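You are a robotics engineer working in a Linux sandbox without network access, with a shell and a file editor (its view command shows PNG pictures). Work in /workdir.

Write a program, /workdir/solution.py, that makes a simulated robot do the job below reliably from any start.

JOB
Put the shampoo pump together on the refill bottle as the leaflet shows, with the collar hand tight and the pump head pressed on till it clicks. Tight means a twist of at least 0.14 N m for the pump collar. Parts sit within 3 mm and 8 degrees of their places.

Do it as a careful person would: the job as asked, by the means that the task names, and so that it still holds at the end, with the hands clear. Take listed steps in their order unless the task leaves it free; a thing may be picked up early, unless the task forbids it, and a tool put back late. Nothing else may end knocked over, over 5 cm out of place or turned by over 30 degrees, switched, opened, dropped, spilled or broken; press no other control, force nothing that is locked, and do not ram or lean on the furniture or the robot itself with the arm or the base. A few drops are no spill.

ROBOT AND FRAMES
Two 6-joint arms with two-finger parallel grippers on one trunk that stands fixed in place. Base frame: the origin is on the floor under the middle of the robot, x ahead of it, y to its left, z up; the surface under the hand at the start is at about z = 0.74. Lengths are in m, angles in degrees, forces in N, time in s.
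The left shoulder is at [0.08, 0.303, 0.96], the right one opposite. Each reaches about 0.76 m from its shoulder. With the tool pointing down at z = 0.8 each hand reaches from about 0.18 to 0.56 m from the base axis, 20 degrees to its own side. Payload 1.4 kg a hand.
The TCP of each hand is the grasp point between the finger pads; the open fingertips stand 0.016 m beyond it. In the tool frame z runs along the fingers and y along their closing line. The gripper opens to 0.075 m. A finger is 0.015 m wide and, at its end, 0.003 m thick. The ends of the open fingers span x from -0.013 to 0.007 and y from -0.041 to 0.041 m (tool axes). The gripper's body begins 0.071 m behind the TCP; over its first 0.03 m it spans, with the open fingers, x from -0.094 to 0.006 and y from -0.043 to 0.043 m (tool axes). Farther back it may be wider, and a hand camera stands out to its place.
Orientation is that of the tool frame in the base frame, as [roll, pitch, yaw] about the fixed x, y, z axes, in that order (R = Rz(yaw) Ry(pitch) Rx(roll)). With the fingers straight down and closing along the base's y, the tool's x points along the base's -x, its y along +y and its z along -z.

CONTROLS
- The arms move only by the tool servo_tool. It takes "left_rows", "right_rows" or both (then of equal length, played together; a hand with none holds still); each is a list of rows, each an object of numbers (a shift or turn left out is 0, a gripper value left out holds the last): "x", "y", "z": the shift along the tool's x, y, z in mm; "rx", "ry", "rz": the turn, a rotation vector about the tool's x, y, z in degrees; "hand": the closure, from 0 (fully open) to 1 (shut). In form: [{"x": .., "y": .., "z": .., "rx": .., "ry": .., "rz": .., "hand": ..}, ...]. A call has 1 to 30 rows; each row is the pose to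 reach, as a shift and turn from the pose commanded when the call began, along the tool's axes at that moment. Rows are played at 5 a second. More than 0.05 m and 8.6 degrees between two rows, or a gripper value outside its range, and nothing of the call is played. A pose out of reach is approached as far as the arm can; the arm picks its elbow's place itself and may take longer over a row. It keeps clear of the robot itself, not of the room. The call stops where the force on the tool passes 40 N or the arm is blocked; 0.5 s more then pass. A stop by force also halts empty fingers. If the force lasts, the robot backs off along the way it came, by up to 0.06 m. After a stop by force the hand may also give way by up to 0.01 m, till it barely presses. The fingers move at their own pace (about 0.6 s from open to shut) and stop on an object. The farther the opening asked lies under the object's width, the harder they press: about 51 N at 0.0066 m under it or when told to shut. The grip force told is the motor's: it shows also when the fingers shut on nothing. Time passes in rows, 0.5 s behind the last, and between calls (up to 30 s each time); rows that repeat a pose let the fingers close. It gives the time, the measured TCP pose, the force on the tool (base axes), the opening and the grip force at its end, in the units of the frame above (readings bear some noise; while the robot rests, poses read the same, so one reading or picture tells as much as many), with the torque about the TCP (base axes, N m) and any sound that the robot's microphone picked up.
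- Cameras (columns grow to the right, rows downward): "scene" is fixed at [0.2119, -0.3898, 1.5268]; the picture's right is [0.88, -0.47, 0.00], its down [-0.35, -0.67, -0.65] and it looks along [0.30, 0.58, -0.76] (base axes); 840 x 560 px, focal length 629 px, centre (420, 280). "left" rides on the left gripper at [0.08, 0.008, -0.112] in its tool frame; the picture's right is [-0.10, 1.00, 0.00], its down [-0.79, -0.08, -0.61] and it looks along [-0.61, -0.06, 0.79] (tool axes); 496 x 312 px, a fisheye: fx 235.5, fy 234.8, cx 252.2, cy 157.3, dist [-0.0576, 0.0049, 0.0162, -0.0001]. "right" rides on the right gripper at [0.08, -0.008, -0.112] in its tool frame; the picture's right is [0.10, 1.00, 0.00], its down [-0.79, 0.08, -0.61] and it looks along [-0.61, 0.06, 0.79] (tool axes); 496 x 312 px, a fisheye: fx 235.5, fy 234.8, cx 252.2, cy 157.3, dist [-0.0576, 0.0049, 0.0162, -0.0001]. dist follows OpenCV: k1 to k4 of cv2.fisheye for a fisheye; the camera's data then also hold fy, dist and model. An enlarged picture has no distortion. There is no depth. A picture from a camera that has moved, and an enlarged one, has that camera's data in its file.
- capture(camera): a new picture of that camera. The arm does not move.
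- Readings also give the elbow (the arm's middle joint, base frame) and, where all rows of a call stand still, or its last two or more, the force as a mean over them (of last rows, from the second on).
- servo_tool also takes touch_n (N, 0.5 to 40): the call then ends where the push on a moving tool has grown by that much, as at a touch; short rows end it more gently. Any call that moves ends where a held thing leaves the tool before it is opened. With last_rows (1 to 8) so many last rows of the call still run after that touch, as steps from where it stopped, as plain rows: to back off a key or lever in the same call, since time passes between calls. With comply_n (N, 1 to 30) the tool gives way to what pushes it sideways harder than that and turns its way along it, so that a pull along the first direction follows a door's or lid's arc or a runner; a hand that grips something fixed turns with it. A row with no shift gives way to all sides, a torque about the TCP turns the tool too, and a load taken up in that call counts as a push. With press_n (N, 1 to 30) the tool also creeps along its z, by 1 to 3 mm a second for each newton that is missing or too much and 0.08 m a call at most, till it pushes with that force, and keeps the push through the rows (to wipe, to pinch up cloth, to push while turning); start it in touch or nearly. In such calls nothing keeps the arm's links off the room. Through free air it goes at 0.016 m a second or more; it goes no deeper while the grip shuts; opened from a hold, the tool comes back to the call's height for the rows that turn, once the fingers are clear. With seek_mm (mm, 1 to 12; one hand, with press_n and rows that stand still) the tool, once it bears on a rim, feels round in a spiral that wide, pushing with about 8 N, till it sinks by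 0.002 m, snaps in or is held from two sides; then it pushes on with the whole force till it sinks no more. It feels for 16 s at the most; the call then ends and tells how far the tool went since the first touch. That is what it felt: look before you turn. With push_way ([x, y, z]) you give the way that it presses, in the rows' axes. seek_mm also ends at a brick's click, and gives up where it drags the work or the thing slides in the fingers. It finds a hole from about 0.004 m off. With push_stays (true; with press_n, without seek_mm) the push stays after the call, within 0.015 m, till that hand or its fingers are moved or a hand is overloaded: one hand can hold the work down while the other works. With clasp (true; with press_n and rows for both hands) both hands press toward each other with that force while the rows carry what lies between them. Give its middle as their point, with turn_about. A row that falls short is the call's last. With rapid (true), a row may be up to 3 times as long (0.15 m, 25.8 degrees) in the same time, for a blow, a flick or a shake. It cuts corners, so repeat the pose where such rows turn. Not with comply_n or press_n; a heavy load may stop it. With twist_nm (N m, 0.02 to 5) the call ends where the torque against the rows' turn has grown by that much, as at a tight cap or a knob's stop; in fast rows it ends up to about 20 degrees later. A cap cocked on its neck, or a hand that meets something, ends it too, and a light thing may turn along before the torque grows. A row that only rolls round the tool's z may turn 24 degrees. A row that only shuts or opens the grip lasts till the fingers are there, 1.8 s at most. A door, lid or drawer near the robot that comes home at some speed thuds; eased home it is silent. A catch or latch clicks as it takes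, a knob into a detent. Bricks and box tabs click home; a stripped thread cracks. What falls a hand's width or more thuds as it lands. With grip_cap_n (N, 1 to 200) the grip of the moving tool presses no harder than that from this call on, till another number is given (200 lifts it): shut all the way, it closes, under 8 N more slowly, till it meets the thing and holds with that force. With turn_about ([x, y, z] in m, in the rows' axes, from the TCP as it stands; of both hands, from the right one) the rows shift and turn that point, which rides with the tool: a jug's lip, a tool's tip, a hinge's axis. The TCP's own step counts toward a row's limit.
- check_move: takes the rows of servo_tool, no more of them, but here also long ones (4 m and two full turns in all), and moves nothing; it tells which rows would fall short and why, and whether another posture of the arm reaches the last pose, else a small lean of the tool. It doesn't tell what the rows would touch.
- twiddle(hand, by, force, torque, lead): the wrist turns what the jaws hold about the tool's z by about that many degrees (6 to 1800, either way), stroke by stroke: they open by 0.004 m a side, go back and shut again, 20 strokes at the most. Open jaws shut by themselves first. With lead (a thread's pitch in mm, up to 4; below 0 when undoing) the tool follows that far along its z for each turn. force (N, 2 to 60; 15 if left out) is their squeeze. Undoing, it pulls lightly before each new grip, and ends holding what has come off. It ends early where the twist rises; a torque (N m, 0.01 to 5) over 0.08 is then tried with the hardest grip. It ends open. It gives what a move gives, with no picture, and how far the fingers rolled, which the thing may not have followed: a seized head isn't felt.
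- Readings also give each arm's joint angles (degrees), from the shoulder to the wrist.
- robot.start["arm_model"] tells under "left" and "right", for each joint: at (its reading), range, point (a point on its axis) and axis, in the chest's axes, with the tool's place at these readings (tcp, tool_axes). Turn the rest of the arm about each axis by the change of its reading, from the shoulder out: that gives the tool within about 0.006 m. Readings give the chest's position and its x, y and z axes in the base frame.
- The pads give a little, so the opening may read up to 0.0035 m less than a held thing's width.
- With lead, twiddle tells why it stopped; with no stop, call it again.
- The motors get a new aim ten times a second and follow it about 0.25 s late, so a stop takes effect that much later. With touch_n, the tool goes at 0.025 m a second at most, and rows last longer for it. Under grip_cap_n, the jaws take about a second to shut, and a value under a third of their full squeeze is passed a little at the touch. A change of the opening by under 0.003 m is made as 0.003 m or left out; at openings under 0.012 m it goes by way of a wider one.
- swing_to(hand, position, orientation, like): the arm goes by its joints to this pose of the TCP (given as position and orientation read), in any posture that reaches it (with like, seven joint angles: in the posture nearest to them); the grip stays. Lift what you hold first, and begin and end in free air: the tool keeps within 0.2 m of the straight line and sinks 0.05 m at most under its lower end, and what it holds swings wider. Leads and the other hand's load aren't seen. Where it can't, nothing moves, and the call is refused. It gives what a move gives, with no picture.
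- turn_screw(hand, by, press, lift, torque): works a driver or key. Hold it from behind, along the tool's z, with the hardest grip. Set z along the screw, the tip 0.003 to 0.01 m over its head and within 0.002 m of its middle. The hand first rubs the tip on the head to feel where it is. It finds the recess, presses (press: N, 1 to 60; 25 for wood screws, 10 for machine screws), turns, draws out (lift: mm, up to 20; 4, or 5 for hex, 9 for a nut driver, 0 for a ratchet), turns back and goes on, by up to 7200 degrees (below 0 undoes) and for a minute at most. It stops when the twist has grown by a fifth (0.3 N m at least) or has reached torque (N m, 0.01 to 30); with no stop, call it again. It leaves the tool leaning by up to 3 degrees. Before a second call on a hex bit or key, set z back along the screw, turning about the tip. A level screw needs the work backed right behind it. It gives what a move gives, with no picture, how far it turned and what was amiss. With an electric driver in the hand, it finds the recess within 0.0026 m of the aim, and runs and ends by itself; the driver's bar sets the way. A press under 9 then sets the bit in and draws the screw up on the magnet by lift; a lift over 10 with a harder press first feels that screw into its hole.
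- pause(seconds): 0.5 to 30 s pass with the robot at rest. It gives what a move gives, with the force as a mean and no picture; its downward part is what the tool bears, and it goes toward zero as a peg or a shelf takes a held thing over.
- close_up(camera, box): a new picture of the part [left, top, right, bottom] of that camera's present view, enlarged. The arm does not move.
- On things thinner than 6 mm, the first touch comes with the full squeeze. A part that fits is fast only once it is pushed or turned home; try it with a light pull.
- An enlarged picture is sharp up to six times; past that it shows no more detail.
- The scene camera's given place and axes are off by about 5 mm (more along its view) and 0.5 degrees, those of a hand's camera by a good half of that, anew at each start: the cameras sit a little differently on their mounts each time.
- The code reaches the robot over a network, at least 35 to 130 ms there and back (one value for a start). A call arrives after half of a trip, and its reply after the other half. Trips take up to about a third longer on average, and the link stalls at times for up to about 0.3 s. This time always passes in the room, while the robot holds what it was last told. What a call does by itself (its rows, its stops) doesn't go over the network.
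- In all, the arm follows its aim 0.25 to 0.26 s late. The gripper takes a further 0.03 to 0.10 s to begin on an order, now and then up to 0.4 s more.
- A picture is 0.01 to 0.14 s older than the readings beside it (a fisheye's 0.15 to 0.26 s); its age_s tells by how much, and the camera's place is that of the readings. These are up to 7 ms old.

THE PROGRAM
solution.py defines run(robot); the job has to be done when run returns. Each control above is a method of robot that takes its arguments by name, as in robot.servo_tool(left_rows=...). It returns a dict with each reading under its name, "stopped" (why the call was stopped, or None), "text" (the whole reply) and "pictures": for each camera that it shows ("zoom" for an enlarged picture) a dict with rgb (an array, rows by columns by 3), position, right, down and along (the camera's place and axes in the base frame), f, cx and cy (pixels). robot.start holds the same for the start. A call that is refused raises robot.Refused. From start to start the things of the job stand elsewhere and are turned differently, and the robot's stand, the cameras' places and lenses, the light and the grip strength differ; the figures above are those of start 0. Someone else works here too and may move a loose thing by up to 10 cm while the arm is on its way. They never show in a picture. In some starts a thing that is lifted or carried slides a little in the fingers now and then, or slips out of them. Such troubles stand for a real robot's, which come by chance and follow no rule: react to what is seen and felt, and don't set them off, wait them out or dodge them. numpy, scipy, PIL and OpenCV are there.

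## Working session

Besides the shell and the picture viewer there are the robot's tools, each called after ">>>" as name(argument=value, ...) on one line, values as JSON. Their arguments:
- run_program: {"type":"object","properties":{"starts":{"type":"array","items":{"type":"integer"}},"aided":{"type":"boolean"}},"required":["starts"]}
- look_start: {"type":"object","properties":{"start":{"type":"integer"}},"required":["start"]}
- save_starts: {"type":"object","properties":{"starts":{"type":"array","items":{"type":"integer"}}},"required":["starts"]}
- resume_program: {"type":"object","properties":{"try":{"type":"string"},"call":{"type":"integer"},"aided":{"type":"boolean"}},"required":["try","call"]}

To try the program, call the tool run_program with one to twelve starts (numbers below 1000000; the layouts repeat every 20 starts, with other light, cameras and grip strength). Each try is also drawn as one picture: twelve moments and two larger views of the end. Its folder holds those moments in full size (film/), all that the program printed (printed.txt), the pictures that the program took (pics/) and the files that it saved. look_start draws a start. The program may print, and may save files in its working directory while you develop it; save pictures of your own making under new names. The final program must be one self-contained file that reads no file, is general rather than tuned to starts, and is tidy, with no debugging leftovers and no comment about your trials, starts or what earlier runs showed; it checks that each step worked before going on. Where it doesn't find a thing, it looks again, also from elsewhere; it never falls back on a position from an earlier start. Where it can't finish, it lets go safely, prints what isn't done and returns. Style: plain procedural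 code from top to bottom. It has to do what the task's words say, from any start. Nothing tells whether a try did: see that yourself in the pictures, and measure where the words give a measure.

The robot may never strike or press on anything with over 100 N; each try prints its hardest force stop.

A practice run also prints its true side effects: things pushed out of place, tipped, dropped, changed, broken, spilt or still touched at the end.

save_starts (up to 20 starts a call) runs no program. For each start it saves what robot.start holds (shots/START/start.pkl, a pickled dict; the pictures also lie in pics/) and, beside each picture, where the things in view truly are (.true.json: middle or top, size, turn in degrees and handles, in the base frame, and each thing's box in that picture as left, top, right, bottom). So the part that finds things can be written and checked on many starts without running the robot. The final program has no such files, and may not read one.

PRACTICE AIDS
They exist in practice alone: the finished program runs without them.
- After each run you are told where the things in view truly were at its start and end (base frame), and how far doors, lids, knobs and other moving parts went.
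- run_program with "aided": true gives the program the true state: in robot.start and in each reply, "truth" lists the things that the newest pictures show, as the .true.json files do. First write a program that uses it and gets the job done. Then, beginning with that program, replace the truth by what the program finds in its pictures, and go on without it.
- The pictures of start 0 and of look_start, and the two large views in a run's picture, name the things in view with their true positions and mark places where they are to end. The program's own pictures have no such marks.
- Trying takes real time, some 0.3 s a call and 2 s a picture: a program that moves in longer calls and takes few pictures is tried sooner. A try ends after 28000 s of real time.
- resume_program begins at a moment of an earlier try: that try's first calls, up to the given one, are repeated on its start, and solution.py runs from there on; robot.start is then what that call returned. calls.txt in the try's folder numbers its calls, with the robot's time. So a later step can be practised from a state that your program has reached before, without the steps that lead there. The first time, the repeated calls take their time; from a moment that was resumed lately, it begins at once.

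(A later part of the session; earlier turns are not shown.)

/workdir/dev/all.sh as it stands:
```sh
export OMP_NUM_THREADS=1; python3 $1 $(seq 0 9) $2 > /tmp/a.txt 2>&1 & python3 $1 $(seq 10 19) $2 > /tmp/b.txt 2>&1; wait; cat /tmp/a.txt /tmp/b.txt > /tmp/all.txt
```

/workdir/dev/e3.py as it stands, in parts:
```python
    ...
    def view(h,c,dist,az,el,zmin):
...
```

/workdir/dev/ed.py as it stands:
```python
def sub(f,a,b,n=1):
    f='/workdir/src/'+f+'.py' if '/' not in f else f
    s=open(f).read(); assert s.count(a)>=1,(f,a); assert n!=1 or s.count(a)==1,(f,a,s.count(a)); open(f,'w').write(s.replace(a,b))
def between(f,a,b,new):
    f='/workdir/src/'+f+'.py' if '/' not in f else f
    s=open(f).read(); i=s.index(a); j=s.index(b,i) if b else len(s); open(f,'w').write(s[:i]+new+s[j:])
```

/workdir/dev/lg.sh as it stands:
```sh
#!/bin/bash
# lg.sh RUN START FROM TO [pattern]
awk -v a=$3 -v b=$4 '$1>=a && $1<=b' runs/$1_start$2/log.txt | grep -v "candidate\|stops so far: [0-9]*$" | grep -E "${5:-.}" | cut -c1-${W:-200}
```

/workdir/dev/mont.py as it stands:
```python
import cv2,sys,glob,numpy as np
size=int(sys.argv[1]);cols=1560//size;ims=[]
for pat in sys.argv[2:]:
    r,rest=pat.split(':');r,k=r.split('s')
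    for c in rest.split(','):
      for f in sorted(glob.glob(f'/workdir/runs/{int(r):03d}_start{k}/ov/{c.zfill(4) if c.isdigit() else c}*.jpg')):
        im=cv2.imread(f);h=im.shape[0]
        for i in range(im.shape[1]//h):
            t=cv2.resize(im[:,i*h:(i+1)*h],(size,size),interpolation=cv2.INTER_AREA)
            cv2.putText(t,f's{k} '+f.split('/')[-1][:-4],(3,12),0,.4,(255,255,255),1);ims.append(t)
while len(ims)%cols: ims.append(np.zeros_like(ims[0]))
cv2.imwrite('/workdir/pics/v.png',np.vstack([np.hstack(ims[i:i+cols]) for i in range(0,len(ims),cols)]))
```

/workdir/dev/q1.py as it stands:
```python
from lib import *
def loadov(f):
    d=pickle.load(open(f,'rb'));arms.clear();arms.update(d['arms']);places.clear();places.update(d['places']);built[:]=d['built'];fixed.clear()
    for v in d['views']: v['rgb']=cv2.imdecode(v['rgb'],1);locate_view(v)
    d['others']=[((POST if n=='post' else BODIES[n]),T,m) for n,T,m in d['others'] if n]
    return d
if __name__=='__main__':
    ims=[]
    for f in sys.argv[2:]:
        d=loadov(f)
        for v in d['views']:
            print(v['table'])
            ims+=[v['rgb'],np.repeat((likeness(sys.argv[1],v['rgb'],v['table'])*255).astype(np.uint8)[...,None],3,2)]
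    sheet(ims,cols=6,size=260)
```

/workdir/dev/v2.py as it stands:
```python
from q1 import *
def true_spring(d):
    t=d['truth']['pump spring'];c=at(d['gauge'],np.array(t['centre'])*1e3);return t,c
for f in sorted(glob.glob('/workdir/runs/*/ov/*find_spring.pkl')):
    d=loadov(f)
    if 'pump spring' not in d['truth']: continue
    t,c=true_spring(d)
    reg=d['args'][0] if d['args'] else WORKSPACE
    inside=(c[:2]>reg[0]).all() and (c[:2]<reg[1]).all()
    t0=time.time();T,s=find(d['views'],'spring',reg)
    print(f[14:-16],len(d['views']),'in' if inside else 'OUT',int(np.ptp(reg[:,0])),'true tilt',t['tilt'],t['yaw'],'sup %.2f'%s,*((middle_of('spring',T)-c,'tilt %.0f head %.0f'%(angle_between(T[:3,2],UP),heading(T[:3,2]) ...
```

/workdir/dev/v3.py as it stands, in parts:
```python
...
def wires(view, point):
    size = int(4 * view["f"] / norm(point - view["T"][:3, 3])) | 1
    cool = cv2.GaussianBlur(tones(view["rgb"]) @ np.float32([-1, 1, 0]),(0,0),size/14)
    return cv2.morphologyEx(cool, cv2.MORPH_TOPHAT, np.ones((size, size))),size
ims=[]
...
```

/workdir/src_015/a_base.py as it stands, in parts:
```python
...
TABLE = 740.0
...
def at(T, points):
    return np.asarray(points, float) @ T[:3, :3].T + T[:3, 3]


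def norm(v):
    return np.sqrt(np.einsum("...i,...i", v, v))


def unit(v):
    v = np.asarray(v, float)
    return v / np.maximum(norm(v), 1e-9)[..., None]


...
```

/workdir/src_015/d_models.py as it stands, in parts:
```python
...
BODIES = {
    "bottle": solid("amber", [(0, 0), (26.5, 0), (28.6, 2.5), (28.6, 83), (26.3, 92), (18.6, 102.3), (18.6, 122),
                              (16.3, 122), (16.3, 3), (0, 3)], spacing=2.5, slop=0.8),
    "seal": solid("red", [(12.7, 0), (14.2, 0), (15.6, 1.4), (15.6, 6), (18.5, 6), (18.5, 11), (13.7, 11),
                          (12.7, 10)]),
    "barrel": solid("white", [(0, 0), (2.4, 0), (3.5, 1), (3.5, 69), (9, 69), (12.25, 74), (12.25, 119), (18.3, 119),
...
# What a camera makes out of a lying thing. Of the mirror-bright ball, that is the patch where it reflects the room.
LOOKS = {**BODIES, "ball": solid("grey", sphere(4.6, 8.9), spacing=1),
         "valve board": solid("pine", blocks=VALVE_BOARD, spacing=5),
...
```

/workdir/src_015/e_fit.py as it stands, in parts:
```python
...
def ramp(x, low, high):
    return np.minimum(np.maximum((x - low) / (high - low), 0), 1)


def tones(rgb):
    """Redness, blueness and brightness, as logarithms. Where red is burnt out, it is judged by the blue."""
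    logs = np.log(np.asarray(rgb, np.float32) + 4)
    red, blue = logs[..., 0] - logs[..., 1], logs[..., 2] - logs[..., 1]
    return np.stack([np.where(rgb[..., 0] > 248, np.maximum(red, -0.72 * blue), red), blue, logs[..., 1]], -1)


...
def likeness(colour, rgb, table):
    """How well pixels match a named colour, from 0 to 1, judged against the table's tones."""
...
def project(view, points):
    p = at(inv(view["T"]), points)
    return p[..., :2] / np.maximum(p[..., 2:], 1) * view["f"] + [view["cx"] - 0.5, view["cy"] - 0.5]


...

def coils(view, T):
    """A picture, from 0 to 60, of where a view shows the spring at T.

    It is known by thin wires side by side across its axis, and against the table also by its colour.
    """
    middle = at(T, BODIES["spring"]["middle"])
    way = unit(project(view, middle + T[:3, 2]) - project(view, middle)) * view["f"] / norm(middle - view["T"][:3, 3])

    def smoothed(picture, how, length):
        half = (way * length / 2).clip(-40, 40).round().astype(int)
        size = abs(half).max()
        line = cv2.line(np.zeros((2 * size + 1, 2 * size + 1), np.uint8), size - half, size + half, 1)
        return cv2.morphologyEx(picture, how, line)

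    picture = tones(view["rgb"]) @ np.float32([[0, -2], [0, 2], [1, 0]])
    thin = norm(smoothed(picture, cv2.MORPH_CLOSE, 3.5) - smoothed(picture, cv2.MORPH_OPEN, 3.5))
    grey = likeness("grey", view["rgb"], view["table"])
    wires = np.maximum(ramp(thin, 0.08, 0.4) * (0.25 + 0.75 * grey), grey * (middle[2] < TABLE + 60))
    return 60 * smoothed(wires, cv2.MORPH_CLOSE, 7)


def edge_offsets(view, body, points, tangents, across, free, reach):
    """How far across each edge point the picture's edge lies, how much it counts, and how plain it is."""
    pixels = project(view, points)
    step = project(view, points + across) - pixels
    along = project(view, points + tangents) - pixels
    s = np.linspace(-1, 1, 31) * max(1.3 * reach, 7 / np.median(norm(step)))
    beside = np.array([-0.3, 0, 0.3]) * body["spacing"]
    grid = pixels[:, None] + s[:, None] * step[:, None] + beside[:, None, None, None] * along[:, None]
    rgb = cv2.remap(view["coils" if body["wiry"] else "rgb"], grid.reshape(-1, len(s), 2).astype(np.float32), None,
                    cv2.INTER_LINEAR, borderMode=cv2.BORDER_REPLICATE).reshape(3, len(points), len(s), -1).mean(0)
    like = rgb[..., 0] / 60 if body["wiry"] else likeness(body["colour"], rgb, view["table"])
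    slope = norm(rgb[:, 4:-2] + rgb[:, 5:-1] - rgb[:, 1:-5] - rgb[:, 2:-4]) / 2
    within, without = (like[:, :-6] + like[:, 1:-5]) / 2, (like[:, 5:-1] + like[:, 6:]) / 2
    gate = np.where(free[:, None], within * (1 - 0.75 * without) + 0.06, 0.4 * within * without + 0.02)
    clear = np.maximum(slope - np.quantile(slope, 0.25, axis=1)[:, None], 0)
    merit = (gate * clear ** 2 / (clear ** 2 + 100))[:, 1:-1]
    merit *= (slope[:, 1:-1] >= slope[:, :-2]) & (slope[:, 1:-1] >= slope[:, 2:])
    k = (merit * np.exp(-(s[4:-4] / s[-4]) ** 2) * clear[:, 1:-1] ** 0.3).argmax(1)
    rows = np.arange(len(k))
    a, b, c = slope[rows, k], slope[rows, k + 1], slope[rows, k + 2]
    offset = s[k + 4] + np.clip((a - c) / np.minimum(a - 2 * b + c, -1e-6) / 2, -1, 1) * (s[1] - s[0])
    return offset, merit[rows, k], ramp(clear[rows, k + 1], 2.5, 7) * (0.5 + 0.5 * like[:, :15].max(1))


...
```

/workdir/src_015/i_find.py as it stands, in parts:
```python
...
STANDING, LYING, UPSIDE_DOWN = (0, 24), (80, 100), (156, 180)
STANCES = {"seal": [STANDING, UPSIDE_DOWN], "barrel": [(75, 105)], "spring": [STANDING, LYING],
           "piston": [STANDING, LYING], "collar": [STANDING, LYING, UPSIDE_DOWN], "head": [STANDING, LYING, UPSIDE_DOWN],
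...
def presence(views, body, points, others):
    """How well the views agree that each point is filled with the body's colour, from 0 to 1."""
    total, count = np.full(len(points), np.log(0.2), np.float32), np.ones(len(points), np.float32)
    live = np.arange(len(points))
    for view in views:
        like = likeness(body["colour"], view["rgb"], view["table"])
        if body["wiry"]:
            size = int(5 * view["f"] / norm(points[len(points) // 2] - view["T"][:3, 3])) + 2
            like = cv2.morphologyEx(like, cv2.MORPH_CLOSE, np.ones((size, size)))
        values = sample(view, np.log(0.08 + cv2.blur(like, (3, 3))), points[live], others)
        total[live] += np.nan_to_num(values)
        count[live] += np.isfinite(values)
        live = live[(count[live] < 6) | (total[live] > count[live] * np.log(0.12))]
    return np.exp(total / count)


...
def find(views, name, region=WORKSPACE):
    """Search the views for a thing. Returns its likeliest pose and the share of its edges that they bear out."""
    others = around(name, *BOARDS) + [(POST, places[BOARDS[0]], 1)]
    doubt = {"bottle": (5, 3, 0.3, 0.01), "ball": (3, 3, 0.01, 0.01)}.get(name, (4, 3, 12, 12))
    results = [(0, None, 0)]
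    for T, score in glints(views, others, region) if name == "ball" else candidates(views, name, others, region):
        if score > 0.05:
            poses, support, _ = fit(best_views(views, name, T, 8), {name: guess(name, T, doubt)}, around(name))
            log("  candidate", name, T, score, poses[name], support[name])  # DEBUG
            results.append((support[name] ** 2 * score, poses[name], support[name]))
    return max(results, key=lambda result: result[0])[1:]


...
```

View /workdir/pics/v.png

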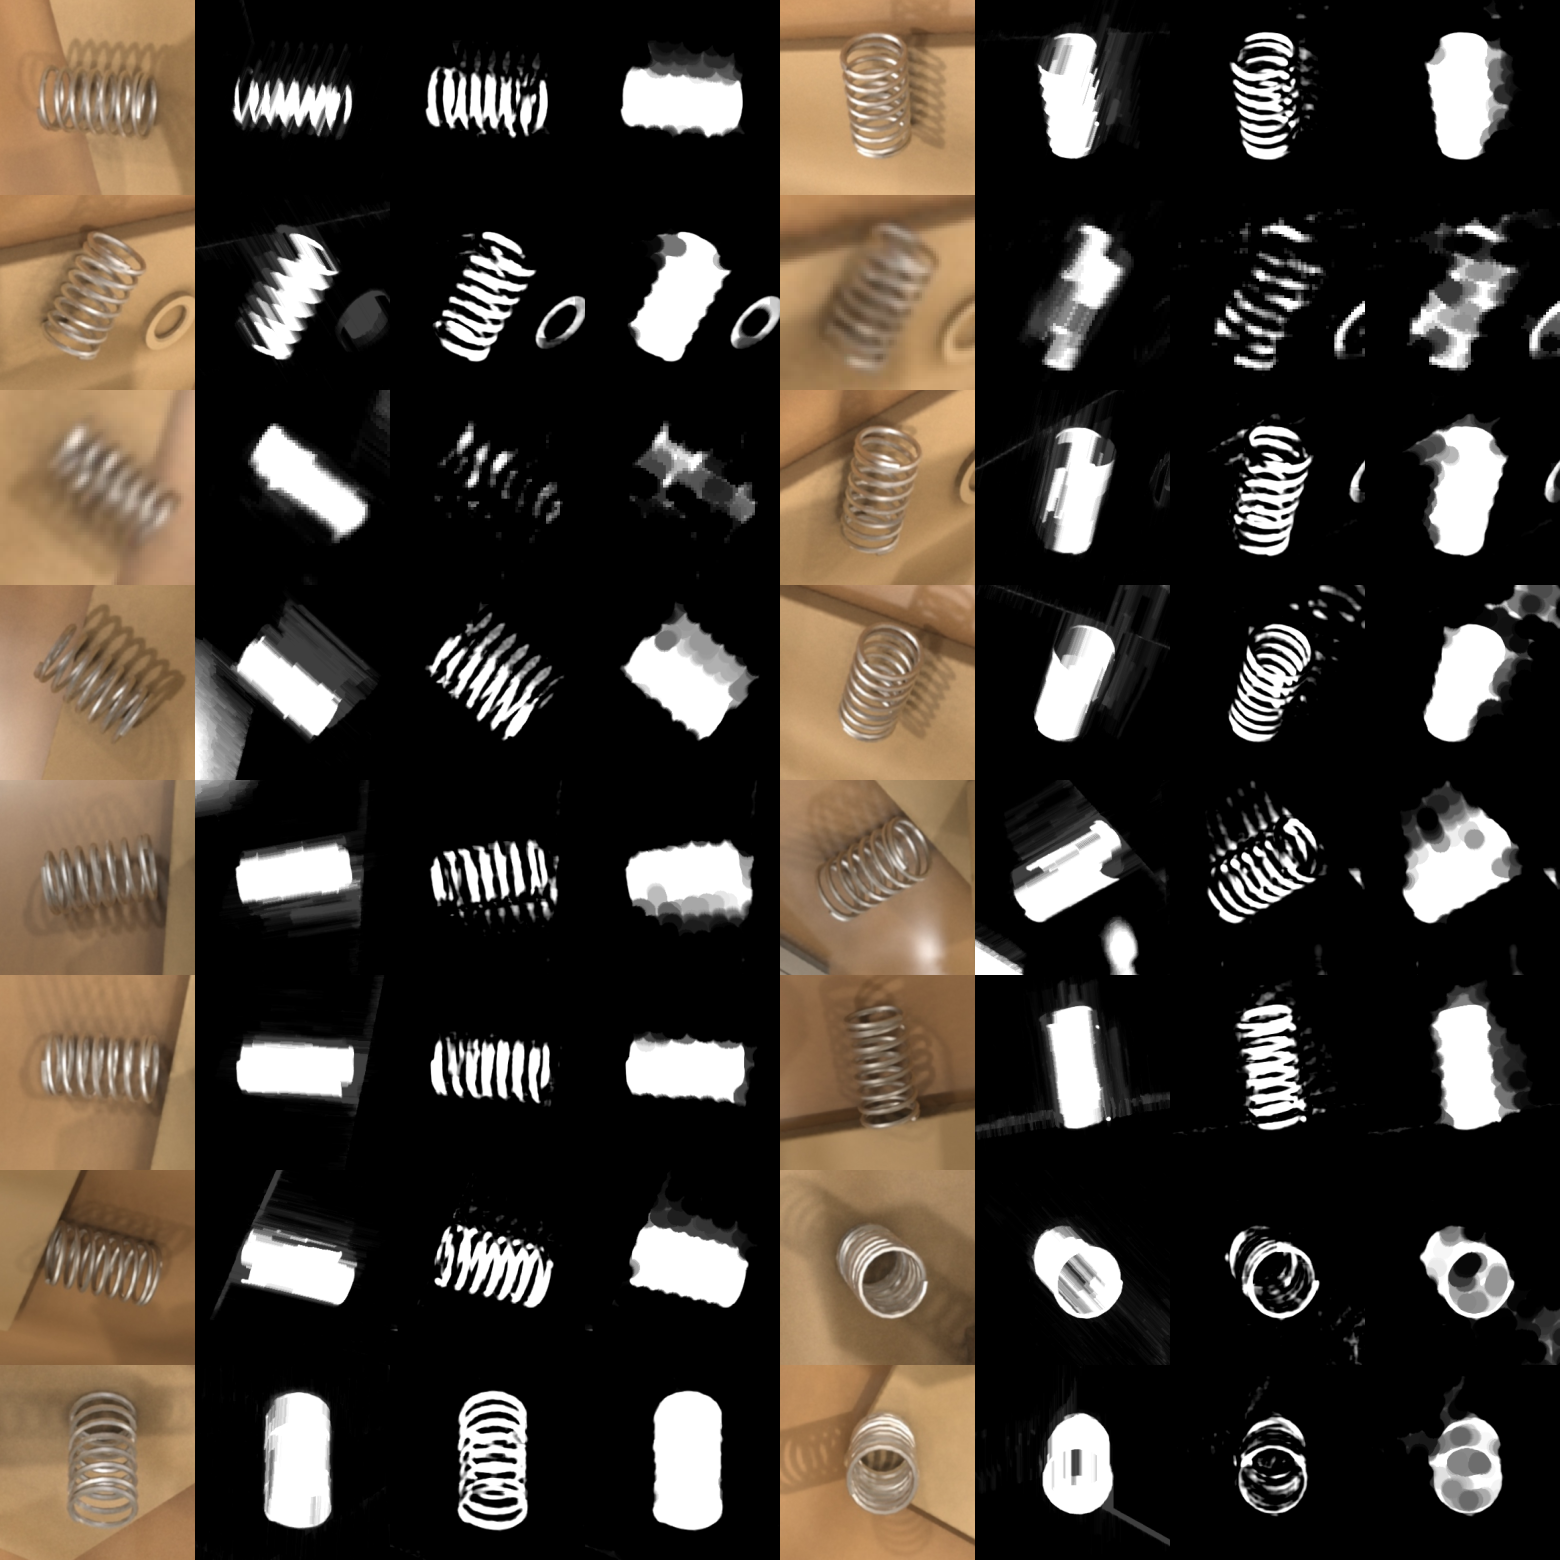

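```bash
cd /workdir; PYTHONPATH=dev python3 - <<'E'
from ed import *
between('e_fit','def coils(view, T):','def edge_offsets','''def glitter(view, point):
    """How much each pixel is like a wire that lies near a point on the wood: a thin line, cooler than beside it."""
    size = int(4 * view["f"] / norm(point - view["T"][:3, 3])) | 1
    cool = cv2.GaussianBlur(tones(view["rgb"]) @ np.float32([-1, 1, 0]), (0, 0), size / 14)
    return ramp(cv2.morphologyEx(cool, cv2.MORPH_TOPHAT, np.ones((size, size))), 0.08, 0.17)


def coils(view, T):
    """A picture, from 0 to 60, of where a view shows the spring at T.

    It is known by thin wires side by side across its axis, and against the table also by its colour.
    """
    middle = at(T, BODIES["spring"]["middle"])
    way = unit(project(view, middle + T[:3, 2]) - project(view, middle)) * view["f"] / norm(middle - view["T"][:3, 3])

    def smoothed(picture, how, length):
        half = (way * length / 2).clip(-40, 40).round().astype(int)
        size = abs(half).max()
        line = cv2.line(np.zeros((2 * size + 1, 2 * size + 1), np.uint8), size - half, size + half, 1)
        return cv2.morphologyEx(picture, how, line)

    picture = tones(view["rgb"]) @ np.float32([[0, -2], [0, 2], [1, 0]])
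    thin = norm(smoothed(picture, cv2.MORPH_CLOSE, 3.5) - smoothed(picture, cv2.MORPH_OPEN, 3.5))
    grey = likeness("grey", view["rgb"], view["table"])
    wires = ramp(thin, 0.08, 0.4) * (0.25 + 0.75 * grey)
    if middle[2] < TABLE + 60:
        wires = np.max([wires, grey, glitter(view, middle)], 0)
    return 60 * smoothed(wires, cv2.MORPH_CLOSE, 7)


''')
sub('i_find','''            size = int(5 * view["f"] / norm(points[len(points) // 2] - view["T"][:3, 3])) + 2
            like = cv2.morphologyEx(like, cv2.MORPH_CLOSE, np.ones((size, size)))''','''            size = int(5 * view["f"] / norm(points.mean(0) - view["T"][:3, 3])) + 2
            like = cv2.morphologyEx(np.maximum(like, glitter(view, points.mean(0))), cv2.MORPH_CLOSE, disc_of(size))'''.replace('disc_of(size)','np.ones((size, size))'))
sub('i_find','"spring": [STANDING, LYING]','"spring": [(0, 0), (85, 95)]')
sub('i_find','''"ball": (3, 3, 0.01, 0.01)}''','''"ball": (3, 3, 0.01, 0.01), "spring": (4, 3, 2, 12)}''')
sub('d_models','''LOOKS = {**BODIES, "ball"''','''LOOKS = {**BODIES, "spring": dict(BODIES["spring"], slop=0.7), "ball"''')
E
sed -i 's/^    d=loadov(f)$/    d=loadov(f);fixed["l"]=(solid("white", blocks=[box((660, -600, TABLE), (750, 600, TABLE + 320))], spacing=50), np.eye(4), 1.0)/' dev/v2.py; cd dev; python3 v2.py
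```

```text
011_start9/ov/0166 3 in 84 true tilt 0 -109.0 sup 0.80 [-0.18  1.56 -0.33] tilt 0 head 171 1.3s
013_start3/ov/0265 3 in 84 true tilt 90 -1.0 sup 0.59 [ 2.63  1.12 -3.01] tilt 90 head 89 1.1s
013_start6/ov/0191 3 in 84 true tilt 0 -113.0 sup 0.80 [ 0.17 -0.56 -0.78] tilt 0 head 55 1.0s
013_start7/ov/0259 3 in 84 true tilt 90 -78.0 sup 0.61 [-0.4  -1.61 -1.27] tilt 90 head 10 1.3s
013_start7/ov/0279 3 in 84 true tilt 90 -78.0 sup 0.59 [ 0.33 -0.77 -3.31] tilt 90 head 13 1.2s
013_start7/ov/0299 3 in 84 true tilt 90 -78.0 sup 0.53 [ 0.29 -1.09 -2.7 ] tilt 87 head 14 1.4s
013_start7/ov/0319 3 in 84 true tilt 90 -78.0 sup 0.58 [ 0.43 -0.83 -3.11] tilt 90 head 12 1.7s
013_start8/ov/0184 3 in 84 true tilt 90 -115.0 sup 0.58 [ 1.65 -0.67 -2.44] tilt 93 head 155 1.7s
015_start22/ov/0211 3 in 84 true tilt 0 -13.0 sup 0.78 [-0.71  0.31 -0.46] tilt 0 head 70 1.4s
015_start25/ov/0188 3 in 84 true tilt 0 53.0 sup 0.78 [ 0.54 -1.   -1.35] tilt 1 head 82 1.3s
015_start28/ov/0194 3 in 84 true tilt 90 -115.0 sup 0.56 [ 0.85 -0.4  -0.1 ] tilt 92 head 154 1.3s
015_start28/ov/0200 3 in 279 true tilt 90 -115.0 sup 0.48 [ 4.12 -3.54 -4.9 ] tilt 1 head 158 1.2s
015_start28/ov/0206 3 in 84 true tilt 90 -115.0 sup 0.54 [-0.65 -0.01  0.21] tilt 93 head 152 1.2s
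015_start28/ov/0214 3 in 279 true tilt 90 -115.0 sup 0.36 [-3.07  1.7   0.8 ] tilt 91 head 179 1.3s
015_start28/ov/0222 3 in 280 true tilt 90 -115.0 sup 0.35 [-0.19  0.56  1.5 ] tilt 88 head 139 1.3s
015_start28/ov/0228 3 in 84 true tilt 90 -115.0 sup 0.51 [-0.09 -0.25 -0.19] tilt 95 head 152 1.5s
015_start28/ov/0234 3 OUT 280 true tilt 90 -115.0 sup 0.17 [-19.11  10.89   7.23] tilt 0 head 27 1.7s
015_start28/ov/0240 3 OUT 280 true tilt 90 -115.0 sup 0.09 [ -62.49 -137.21    1.54] tilt 86 head 90 1.4s
015_start28/ov/0246 3 OUT 280 true tilt 90 -115.0 sup 0.15 [-59.25  95.93 -10.87] tilt 89 head 76 1.5s
015_start28/ov/0252 3 OUT 280 true tilt 90 -115.0 sup 0.10 [-182.3  -250.64   -4.95] tilt 0 head 68 2.1s
015_start28/ov/0258 3 OUT 280 true tilt 90 -115.0 sup 0.38 [-261.31   93.32  -11.51] tilt 90 head 92 1.5s
015_start28/ov/0265 3 OUT 280 true tilt 90 -115.0 sup 0.06 [ -21.72 -513.23  -10.71] tilt 89 head 142 1.8s
015_start28/ov/0271 3 OUT 280 true tilt 90 -115.0 sup 0.14 [-176.09 -448.13   -5.13] tilt 1 head 116 1.7s
015_start28/ov/0277 3 OUT 280 true tilt 90 -115.0 sup 0.39 [ 193.84 -447.42   -8.93] tilt 85 head 180 1.5s
015_start28/ov/0283 3 OUT 280 true tilt 90 -115.0 sup 0.04 [ -26.16 -458.84  -10.41] tilt 88 head 1 1.9s
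015_start28/ov/0300 3 in 84 true tilt 90 -115.0 sup 0.54 [-0.79  0.11  0.27] tilt 86 head 159 1.7s
015_start28/ov/0306 3 in 279 true tilt 90 -115.0 sup 0.47 [ 6.37  0.44 -5.31] tilt 0 head 101 1.7s
015_start28/ov/0312 3 in 84 true tilt 90 -115.0 sup 0.51 [ 0.12 -1.64  1.44] tilt 87 head 158 1.7s
015_start28/ov/0320 3 in 279 true tilt 90 -115.0 sup 0.41 [-3.64  1.2   0.52] tilt 84 head 127 1.7s
015_start28/ov/0327 3 in 84 true tilt 90 -115.0 sup 0.65 [-0.21  3.09 -0.45] tilt 93 head 154 1.7s
015_start28/ov/0334 3 in 280 true tilt 90 -115.0 sup 0.29 [ 1.5   1.84 -5.87] tilt 0 head 53 1.4s
015_start28/ov/0340 3 in 84 true tilt 90 -115.0 sup 0.45 [-0.58 -0.95  1.96] tilt 85 head 156 1.1s
015_start28/ov/0362 3 in 84 true tilt 90 -115.0 sup 0.54 [ 1.56  0.11 -0.02] tilt 91 head 156 1.6s
015_start28/ov/0368 3 in 279 true tilt 90 -115.0 sup 0.40 [ 4.41 -1.34 -6.5 ] tilt 0 head 51 1.6s
015_start28/ov/0374 3 in 84 true tilt 90 -115.0 sup 0.47 [ 0.73 -1.05  2.07] tilt 87 head 159 1.6s
015_start28/ov/0381 3 in 279 true tilt 90 -115.0 sup 0.43 [-1.45  4.68  2.07] tilt 89 head 146 1.6s
015_start28/ov/0388 3 in 84 true tilt 90 -115.0 sup 0.70 [-0.11  3.19 -0.34] tilt 92 head 153 1.5s
015_start28/ov/0395 3 in 280 true tilt 90 -115.0 sup 0.40 [ 2.29 -4.51 -9.39] tilt 0 head 9 1.5s
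015_start28/ov/0401 3 in 84 true tilt 90 -115.0 sup 0.57 [ 0.34 -0.07 -0.06] tilt 86 head 152 1.6s
015_start29/ov/0187 3 in 84 true tilt 0 -109.0 sup 0.82 [-0.23 -1.75 -1.08] tilt 0 head 102 1.4s
```

```bash
cd /workdir/dev; (bash all.sh s5.py; grep -o "^[0-9]* \|spr [-0-9,]* [-0-9]*\|sup.*" /tmp/all.txt | paste - - - ) 2>&1 | tail -22
```

```text
0 	spr -1,0,0 1	sup bottle 0.79 spring 0.83
1 	spr 0,0,0 1	sup bottle 0.80 spring 0.85
2 	spr 0,0,0 1	sup bottle 0.73 spring 0.72
3 	spr 0,1,1 -4	sup bottle 0.78 spring 0.43
4 	spr 2,1,0 1	sup bottle 0.82 spring 0.83
5 	spr 0,0,-1 1	sup bottle 0.76 spring 0.69
6 	spr -1,-1,-1 1	sup bottle 0.79 spring 0.60
7 	spr -2,2,2 -5	sup bottle 0.76 spring 0.53
8 	spr 1,1,0 3	sup bottle 0.78 spring 0.47
9 	spr 0,-1,-3 1	sup bottle 0.79 spring 0.72
10 	spr -1,-1,1 1	sup bottle 0.80 spring 0.76
11 	spr 0,0,-1 1	sup bottle 0.81 spring 0.84
12 	spr 0,0,0 2	sup bottle 0.82 spring 0.69
13 	spr 0,0,0 2	sup bottle 0.73 spring 0.75
14 	spr 0,-1,0 3	sup bottle 0.80 spring 0.82
15 	spr 0,0,0 1	sup bottle 0.78 spring 0.78
16 	spr -1,-1,2 1	sup bottle 0.81 spring 0.81
17 	spr 0,-2,0 1	sup bottle 0.79 spring 0.86
18 	spr 0,0,0 2	sup bottle 0.77 spring 0.79
19 	spr -2,0,0 1	sup bottle 0.77 spring 0.82
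```

```bash
cd /workdir; W=230 dev/lg.sh 015 22 112 150; echo; W=230 dev/lg.sh 015 22 318 345;  echo; W=230 dev/lg.sh 015 24 85 104
```

```text
115 158s compare seal {bottle: 0.81, seal: 0.95} [ 0.64  0.43  0.76 -0.01  0.01  0.  ] [-0.01 -0.01 -0.02  0.11 -0.13 -0.04] cam [-2.04 -0.04  2.49]
115 158s   miss [ 0.48 -0.13  1.82] 0.24
118 160s compare seal {bottle: 0.87, seal: 0.93} [ 0.71  0.75  0.48 -0.    0.01  0.  ] [ 0.01 -0.02  0.   -0.17  0.06  0.1 ] cam [-1.64  0.7   2.09]
118 160s   lowered to 116.00 <[ -0.3  -0.5 120.4] z[-0.  0.  1.] y-0> off 0.62 [-2.00, -0.80, 5.00]
118 160s    TRUTH seal [378.   9. 866.] tilt 1 yaw 64.00 z [120. 132.] age 0 
118 160s    TRUTH bottle [378.  10. 801.] tilt 0 yaw -100.00 z [  0. 122.] age 0 err [-0.72 -2.42  3.35] tilt 0.00 
123 164s compare seal {bottle: 0.84, seal: 0.89} [ 0.28  0.01 -0.04 -0.04  0.05  0.  ] [ 1.14  0.25  1.04 -0.39  0.47  0.  ] cam [-1.3   1.3   3.41]
123 164s inspect seal 0.89 <[  0.5  -0.6 117.1] z[ 0.01 -0.    1.  ] y0>
123 164s compare seal {bottle: 0.83, seal: 0.89} [-0.1  -0.08 -0.08 -0.03  0.05 -0.  ] [ 0.45  0.68 -3.15 -0.4   0.77 -0.  ] cam [-1.28  1.27  3.62]
123 164s inspect seal 0.89 <[  0.5  -0.6 117.4] z[ 0.01 -0.    1.  ] y-0>
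123 164s    TRUTH seal [378.  10. 862.] tilt 0 yaw 77.00 z [116. 127.] age 0 err [ 0.47 -2.12  3.81] tilt 0.61 
123 164s    TRUTH bottle [377.  10. 801.] tilt 0 yaw -101.00 z [  0. 122.] age 0 err [ 0.69 -2.33  3.23] tilt 0.00 
123 164s CHECKPOINT put_on_the_seal
125 178s grasp barrel 9.16 [left, <[ 7.1 -0.  88.2] z[-0.98  0.   -0.17] y-0>, 24.50, 40.50]
128 184s refit barrel 0.91 [ 1.18 -1.26  0.43 -0.18 -0.23 -0.39]
130 186s refit barrel 0.84 [-0.01  1.07  0.34  0.11  0.25  0.33]
131 188s at grasp [-2.44  0.36 -2.86  0.12  0.62 -0.02]
132 190s gripped 23.80 20.80
133 193s    SAID servo_tool stopped in row 7 (left hand): the held thing left the tool; the commanded pose is now the measured one
134 194s opening 0.00 24.50
134 194s PROBLEM the barrel is not in the hand
145 213s found bottle <[379.4   2.6 742.4] z[0.01 0.01 1.  ] y62> 0.82
145 213s    TRUTH bottle [377.  10. 801.] tilt 0 yaw -101.00 z [  0. 122.] age 0 err [-0.4  -1.43  2.36] tilt 0.00 

324 604s compare piston {bottle: 0.70, piston: 0.82} [ 0.37 -0.33 -0.05 -0.02  0.01 -0.  ] [ 0.05  0.06  0.02  0.07 -0.07 -0.03] cam [-1.62 -1.15  1.85]
324 604s   miss [ 0.97  0.09 -0.51] 0.09
327 608s compare piston {bottle: 0.77, piston: 0.79} [ 0.22  0.76 -0.41 -0.01  0.01 -0.  ] [-0.03  0.02 -0.09  0.06  0.16 -0.04] cam [-1.57 -0.05  1.73]
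327 608s   lowered to 125.00 <[ -0.4   0.7 124.7] z[-0.   -0.01  1.  ] y165> off 0.79 [0.80, 2.20, 2.80]
327 608s    TRUTH piston [377.  10. 890.] tilt 0 yaw 48.00 z [125. 175.] age 0 
327 608s    TRUTH bottle [377.  10. 801.] tilt 0 yaw -100.00 z [  0. 122.] age 0 err [0.5  0.87 2.52] tilt 0.00 
332 612s compare piston {bottle: 0.76, piston: 0.93} [ 0.06 -0.65 -0.23 -0.03  0.1  -0.  ] [-0.58 -0.44 -0.56  0.25  0.47  0.  ] cam [-1.21 -1.23  1.38]
332 612s inspect piston 0.93 <[ -0.2   0.8 124.7] z[-0.   -0.01  1.  ] y0>
332 612s compare piston {bottle: 0.76, piston: 0.92} [-0.2  -0.1  -0.01 -0.04  0.09 -0.  ] [-0.06  0.14 -0.02  0.04  0.23  0.  ] cam [-1.22 -1.23  1.36]
332 612s inspect piston 0.92 <[ -0.3   0.8 124.7] z[ 0.   -0.01  1.  ] y165>
332 612s    TRUTH piston [377.  10. 890.] tilt 0 yaw 48.00 z [125. 175.] age 0 err [0.14 0.3  1.94] tilt 0.53 
332 612s    TRUTH bottle [377.  10. 801.] tilt 0 yaw -100.00 z [  0. 122.] age 0 err [0.78 0.27 2.27] tilt 0.00 
332 612s CHECKPOINT put_on_the_piston
334 620s grasp collar 17.11 [right, <[-1.6 -5.8 25.7] z[ 0.2   0.74 -0.64] y-105>, 45.80, 61.80]
337 626s refit collar 0.62 [ 0.6   3.23  0.18  0.37 -0.23 -0.09]
339 628s refit collar 0.34 [-2.57  0.36 -0.78 -0.41  1.09  0.11]
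339 628s PROBLEM the collar is not where it was

87 97s refit bottle 0.73 [-0.29 -1.58  0.18  0.    0.   -0.  ]
89 99s refit bottle 0.72 [ 0.13 -0.07 -0.09 -0.   -0.    0.  ]
90 101s at grasp [ 0.04 -0.45  0.67 -0.15 -0.38  0.09]
91 103s gripped 37.80 31.90
91 103s carry 10 0
96 114s refit bottle 0.72 [ 0.17 -0.69  0.16 -0.    0.   -0.  ]
96 114s CHECKPOINT move_the_bottle_into_reach
97 118s grasp seal 17.94 [left, <[ 0.9 -0.5 20.5] z[-0.  0. -1.] y-30>, 37, 53.00]
100 127s refit seal 0.02 [-0.11  0.04  0.   -0.01  0.01  0.  ]
100 127s PROBLEM the seal is not where it was
```

```bash
cd /workdir; python3 dev/mont.py 390 "015s22:0130,0337,0339" "015s24:0100"; W=230 dev/lg.sh 015 22 145 200 "PROB|found|grasp|gripped|TRUTH barrel|SAID" | head -20;  W=230 dev/lg.sh 015 22 339 400 "PROB|found|grasp|gripped|TRUTH collar|refit"; W=230 dev/lg.sh 015 24 100 140 "PROB|found|grasp|gripped|TRUTH seal|refit"; grep -h "survey errors" runs/015_start2[24]/log.txt | cut -c1-600
```

```text
145 213s found bottle <[379.4   2.6 742.4] z[0.01 0.01 1.  ] y62> 0.82
151 226s found barrel <[415.5 229.6 744.5] z[ 0.83 -0.55  0.11] y74> 0.89
151 226s    TRUTH barrel [464. 202. 751.] tilt 83 yaw -143.00 z [-19.  42.] age 0 err [-1.52 -0.53  0.86] tilt 83.59 
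152 232s grasp barrel 9.44 [left, <[ 6.8  1.8 88.2] z[-0.95 -0.25 -0.17] y15>, 24.50, 40.50]
158 242s at grasp [-0.56  0.84 -1.09  0.1   0.44  0.08]
159 245s gripped 23.80 21.20
170 266s    TRUTH barrel [378.  10. 854.] tilt 0 yaw -152.00 z [ 49. 180.] age 0 
175 271s    TRUTH barrel [379.  10. 814.] tilt 0 yaw -146.00 z [  8. 139.] age 0 err [-1.86 -1.02  2.44] tilt 0.35 
182 296s found ball <[439.8 322.7 739.6] z[-0. -0.  1.] y-0> 0.61
183 299s grasp ball 8.89 [left, <[-1.  0. 18.] z[ 0.  0. -1.] y180>, 13, 29.00]
189 310s at grasp [-0.93  0.5  -0.73 -0.    0.23  0.2 ]
190 313s gripped 11.90 11.60
339 628s refit collar 0.34 [-2.57  0.36 -0.78 -0.41  1.09  0.11]
339 628s PROBLEM the collar is not where it was
350 653s found bottle <[379.7   3.2 742.2] z[0.   0.01 1.  ] y85> 0.82
357 670s found collar <[590.5 -97.1 746.8] z[ 0.31 -0.    0.95] y-50> 0.47
357 670s    TRUTH collar [594. -86. 764.] tilt 18 yaw -118.00 z [-3. 50.] age 0 err [ 1.47 -0.11 -0.28] tilt 17.82 
358 677s grasp collar 17.11 [right, <[-0.  -6.  25.7] z[ 0.    0.77 -0.64] y-90>, 45.80, 61.80]
361 682s refit collar 0.76 [-2.26  2.62  0.87 -0.2  -0.28  0.16]
363 684s refit collar 0.71 [-0.63  0.11 -0.11  0.01  0.27 -0.01]
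364 686s at grasp [-0.69  0.15 -2.5   0.01 -0.04  0.03]
365 689s gripped 44.50 16.60
376 707s    TRUTH collar [375.  11. 892.] tilt 0 yaw -157.00 z [135. 170.] age 0 
388 721s    TRUTH collar [377.  11. 875.] tilt 0 yaw -158.00 z [117. 153.] age 0 
393 725s    TRUTH collar [376.  11. 875.] tilt 0 yaw -158.00 z [117. 153.] age 0 err [0.55 0.03 3.29] tilt 0.27 
398 748s refit bottle 0.83 [-1.43 -1.01 -1.06 -0.   -0.    0.  ]
400 750s refit bottle 0.80 [ 0.25 -0.27 -0.9  -0.   -0.    0.  ]
100 127s refit seal 0.02 [-0.11  0.04  0.   -0.01  0.01  0.  ]
100 127s PROBLEM the seal is not where it was
110 147s found bottle <[379.9   3.  741.6] z[ 0. -0.  1.] y95> 0.78
117 160s found seal <[479.3 174.4 748.3] z[ 0.01  0.03 -1.  ] y-21> 0.03
123 170s found seal <[514.2 292.9 747.9] z[ 0.01 -0.    1.  ] y105> 0.82
129 189s found seal <[512.7 294.5 747.9] z[0. 0. 1.] y114> 0.89
129 189s    TRUTH seal [518. 292. 753.] tilt 0 yaw -1.00 z [ 8. 19.] age 0 err [-1.42 -0.83  0.36] tilt 0.40 
130 197s grasp seal 15.28 [left, <[ 4.9  4.9 18.4] z[-0.35 -0.35 -0.87] y45>, 37, 53.00]
133 203s refit seal 0.92 [ 1.01  1.77 -0.08  0.06  0.01 -0.  ]
135 205s refit seal 0.95 [-0.29 -0.09  0.26 -0.03 -0.04  0.  ]
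136 207s at grasp [-1.06 -0.99  0.78 -0.12  0.05 -0.07]
137 209s gripped 36.00 7.80
82 52s survey errors {valve board: [ 3.67  0.34 -0.  ], plunger board: [ 1.42  0.73 -0.  ], bottle: [-0.93  0.09  0.03], collar: [-0.92 -0.91  0.49], piston: [-0.48 -0.91  0.45], seal: [-0.77  0.07  0.32], barrel: [-0.7  -0.66 -0.3 ], head: [ 0.36 -0.2   0.87], spring: [-1.12  0.8   0.79], ball: [-0.53  0.66  0.29]} unsure {'ball', 'spring'}
82 54s survey errors {valve board: [ 1.71 -0.19 -0.  ], plunger board: [ 1.43  0.54 -0.  ], bottle: [ 0.46 -0.67 -0.78], collar: [-0.23  0.41  0.69], piston: [-1.52 -0.77  0.57], seal: [-1.2   0.24  0.66], barrel: [20.57 65.78  6.08], head: [0.18 0.65 0.66], spring: [ 0.32 -1.56 -0.48], ball: [-1.14  1.35  0.57]} unsure {'barrel', 'ball'}
```

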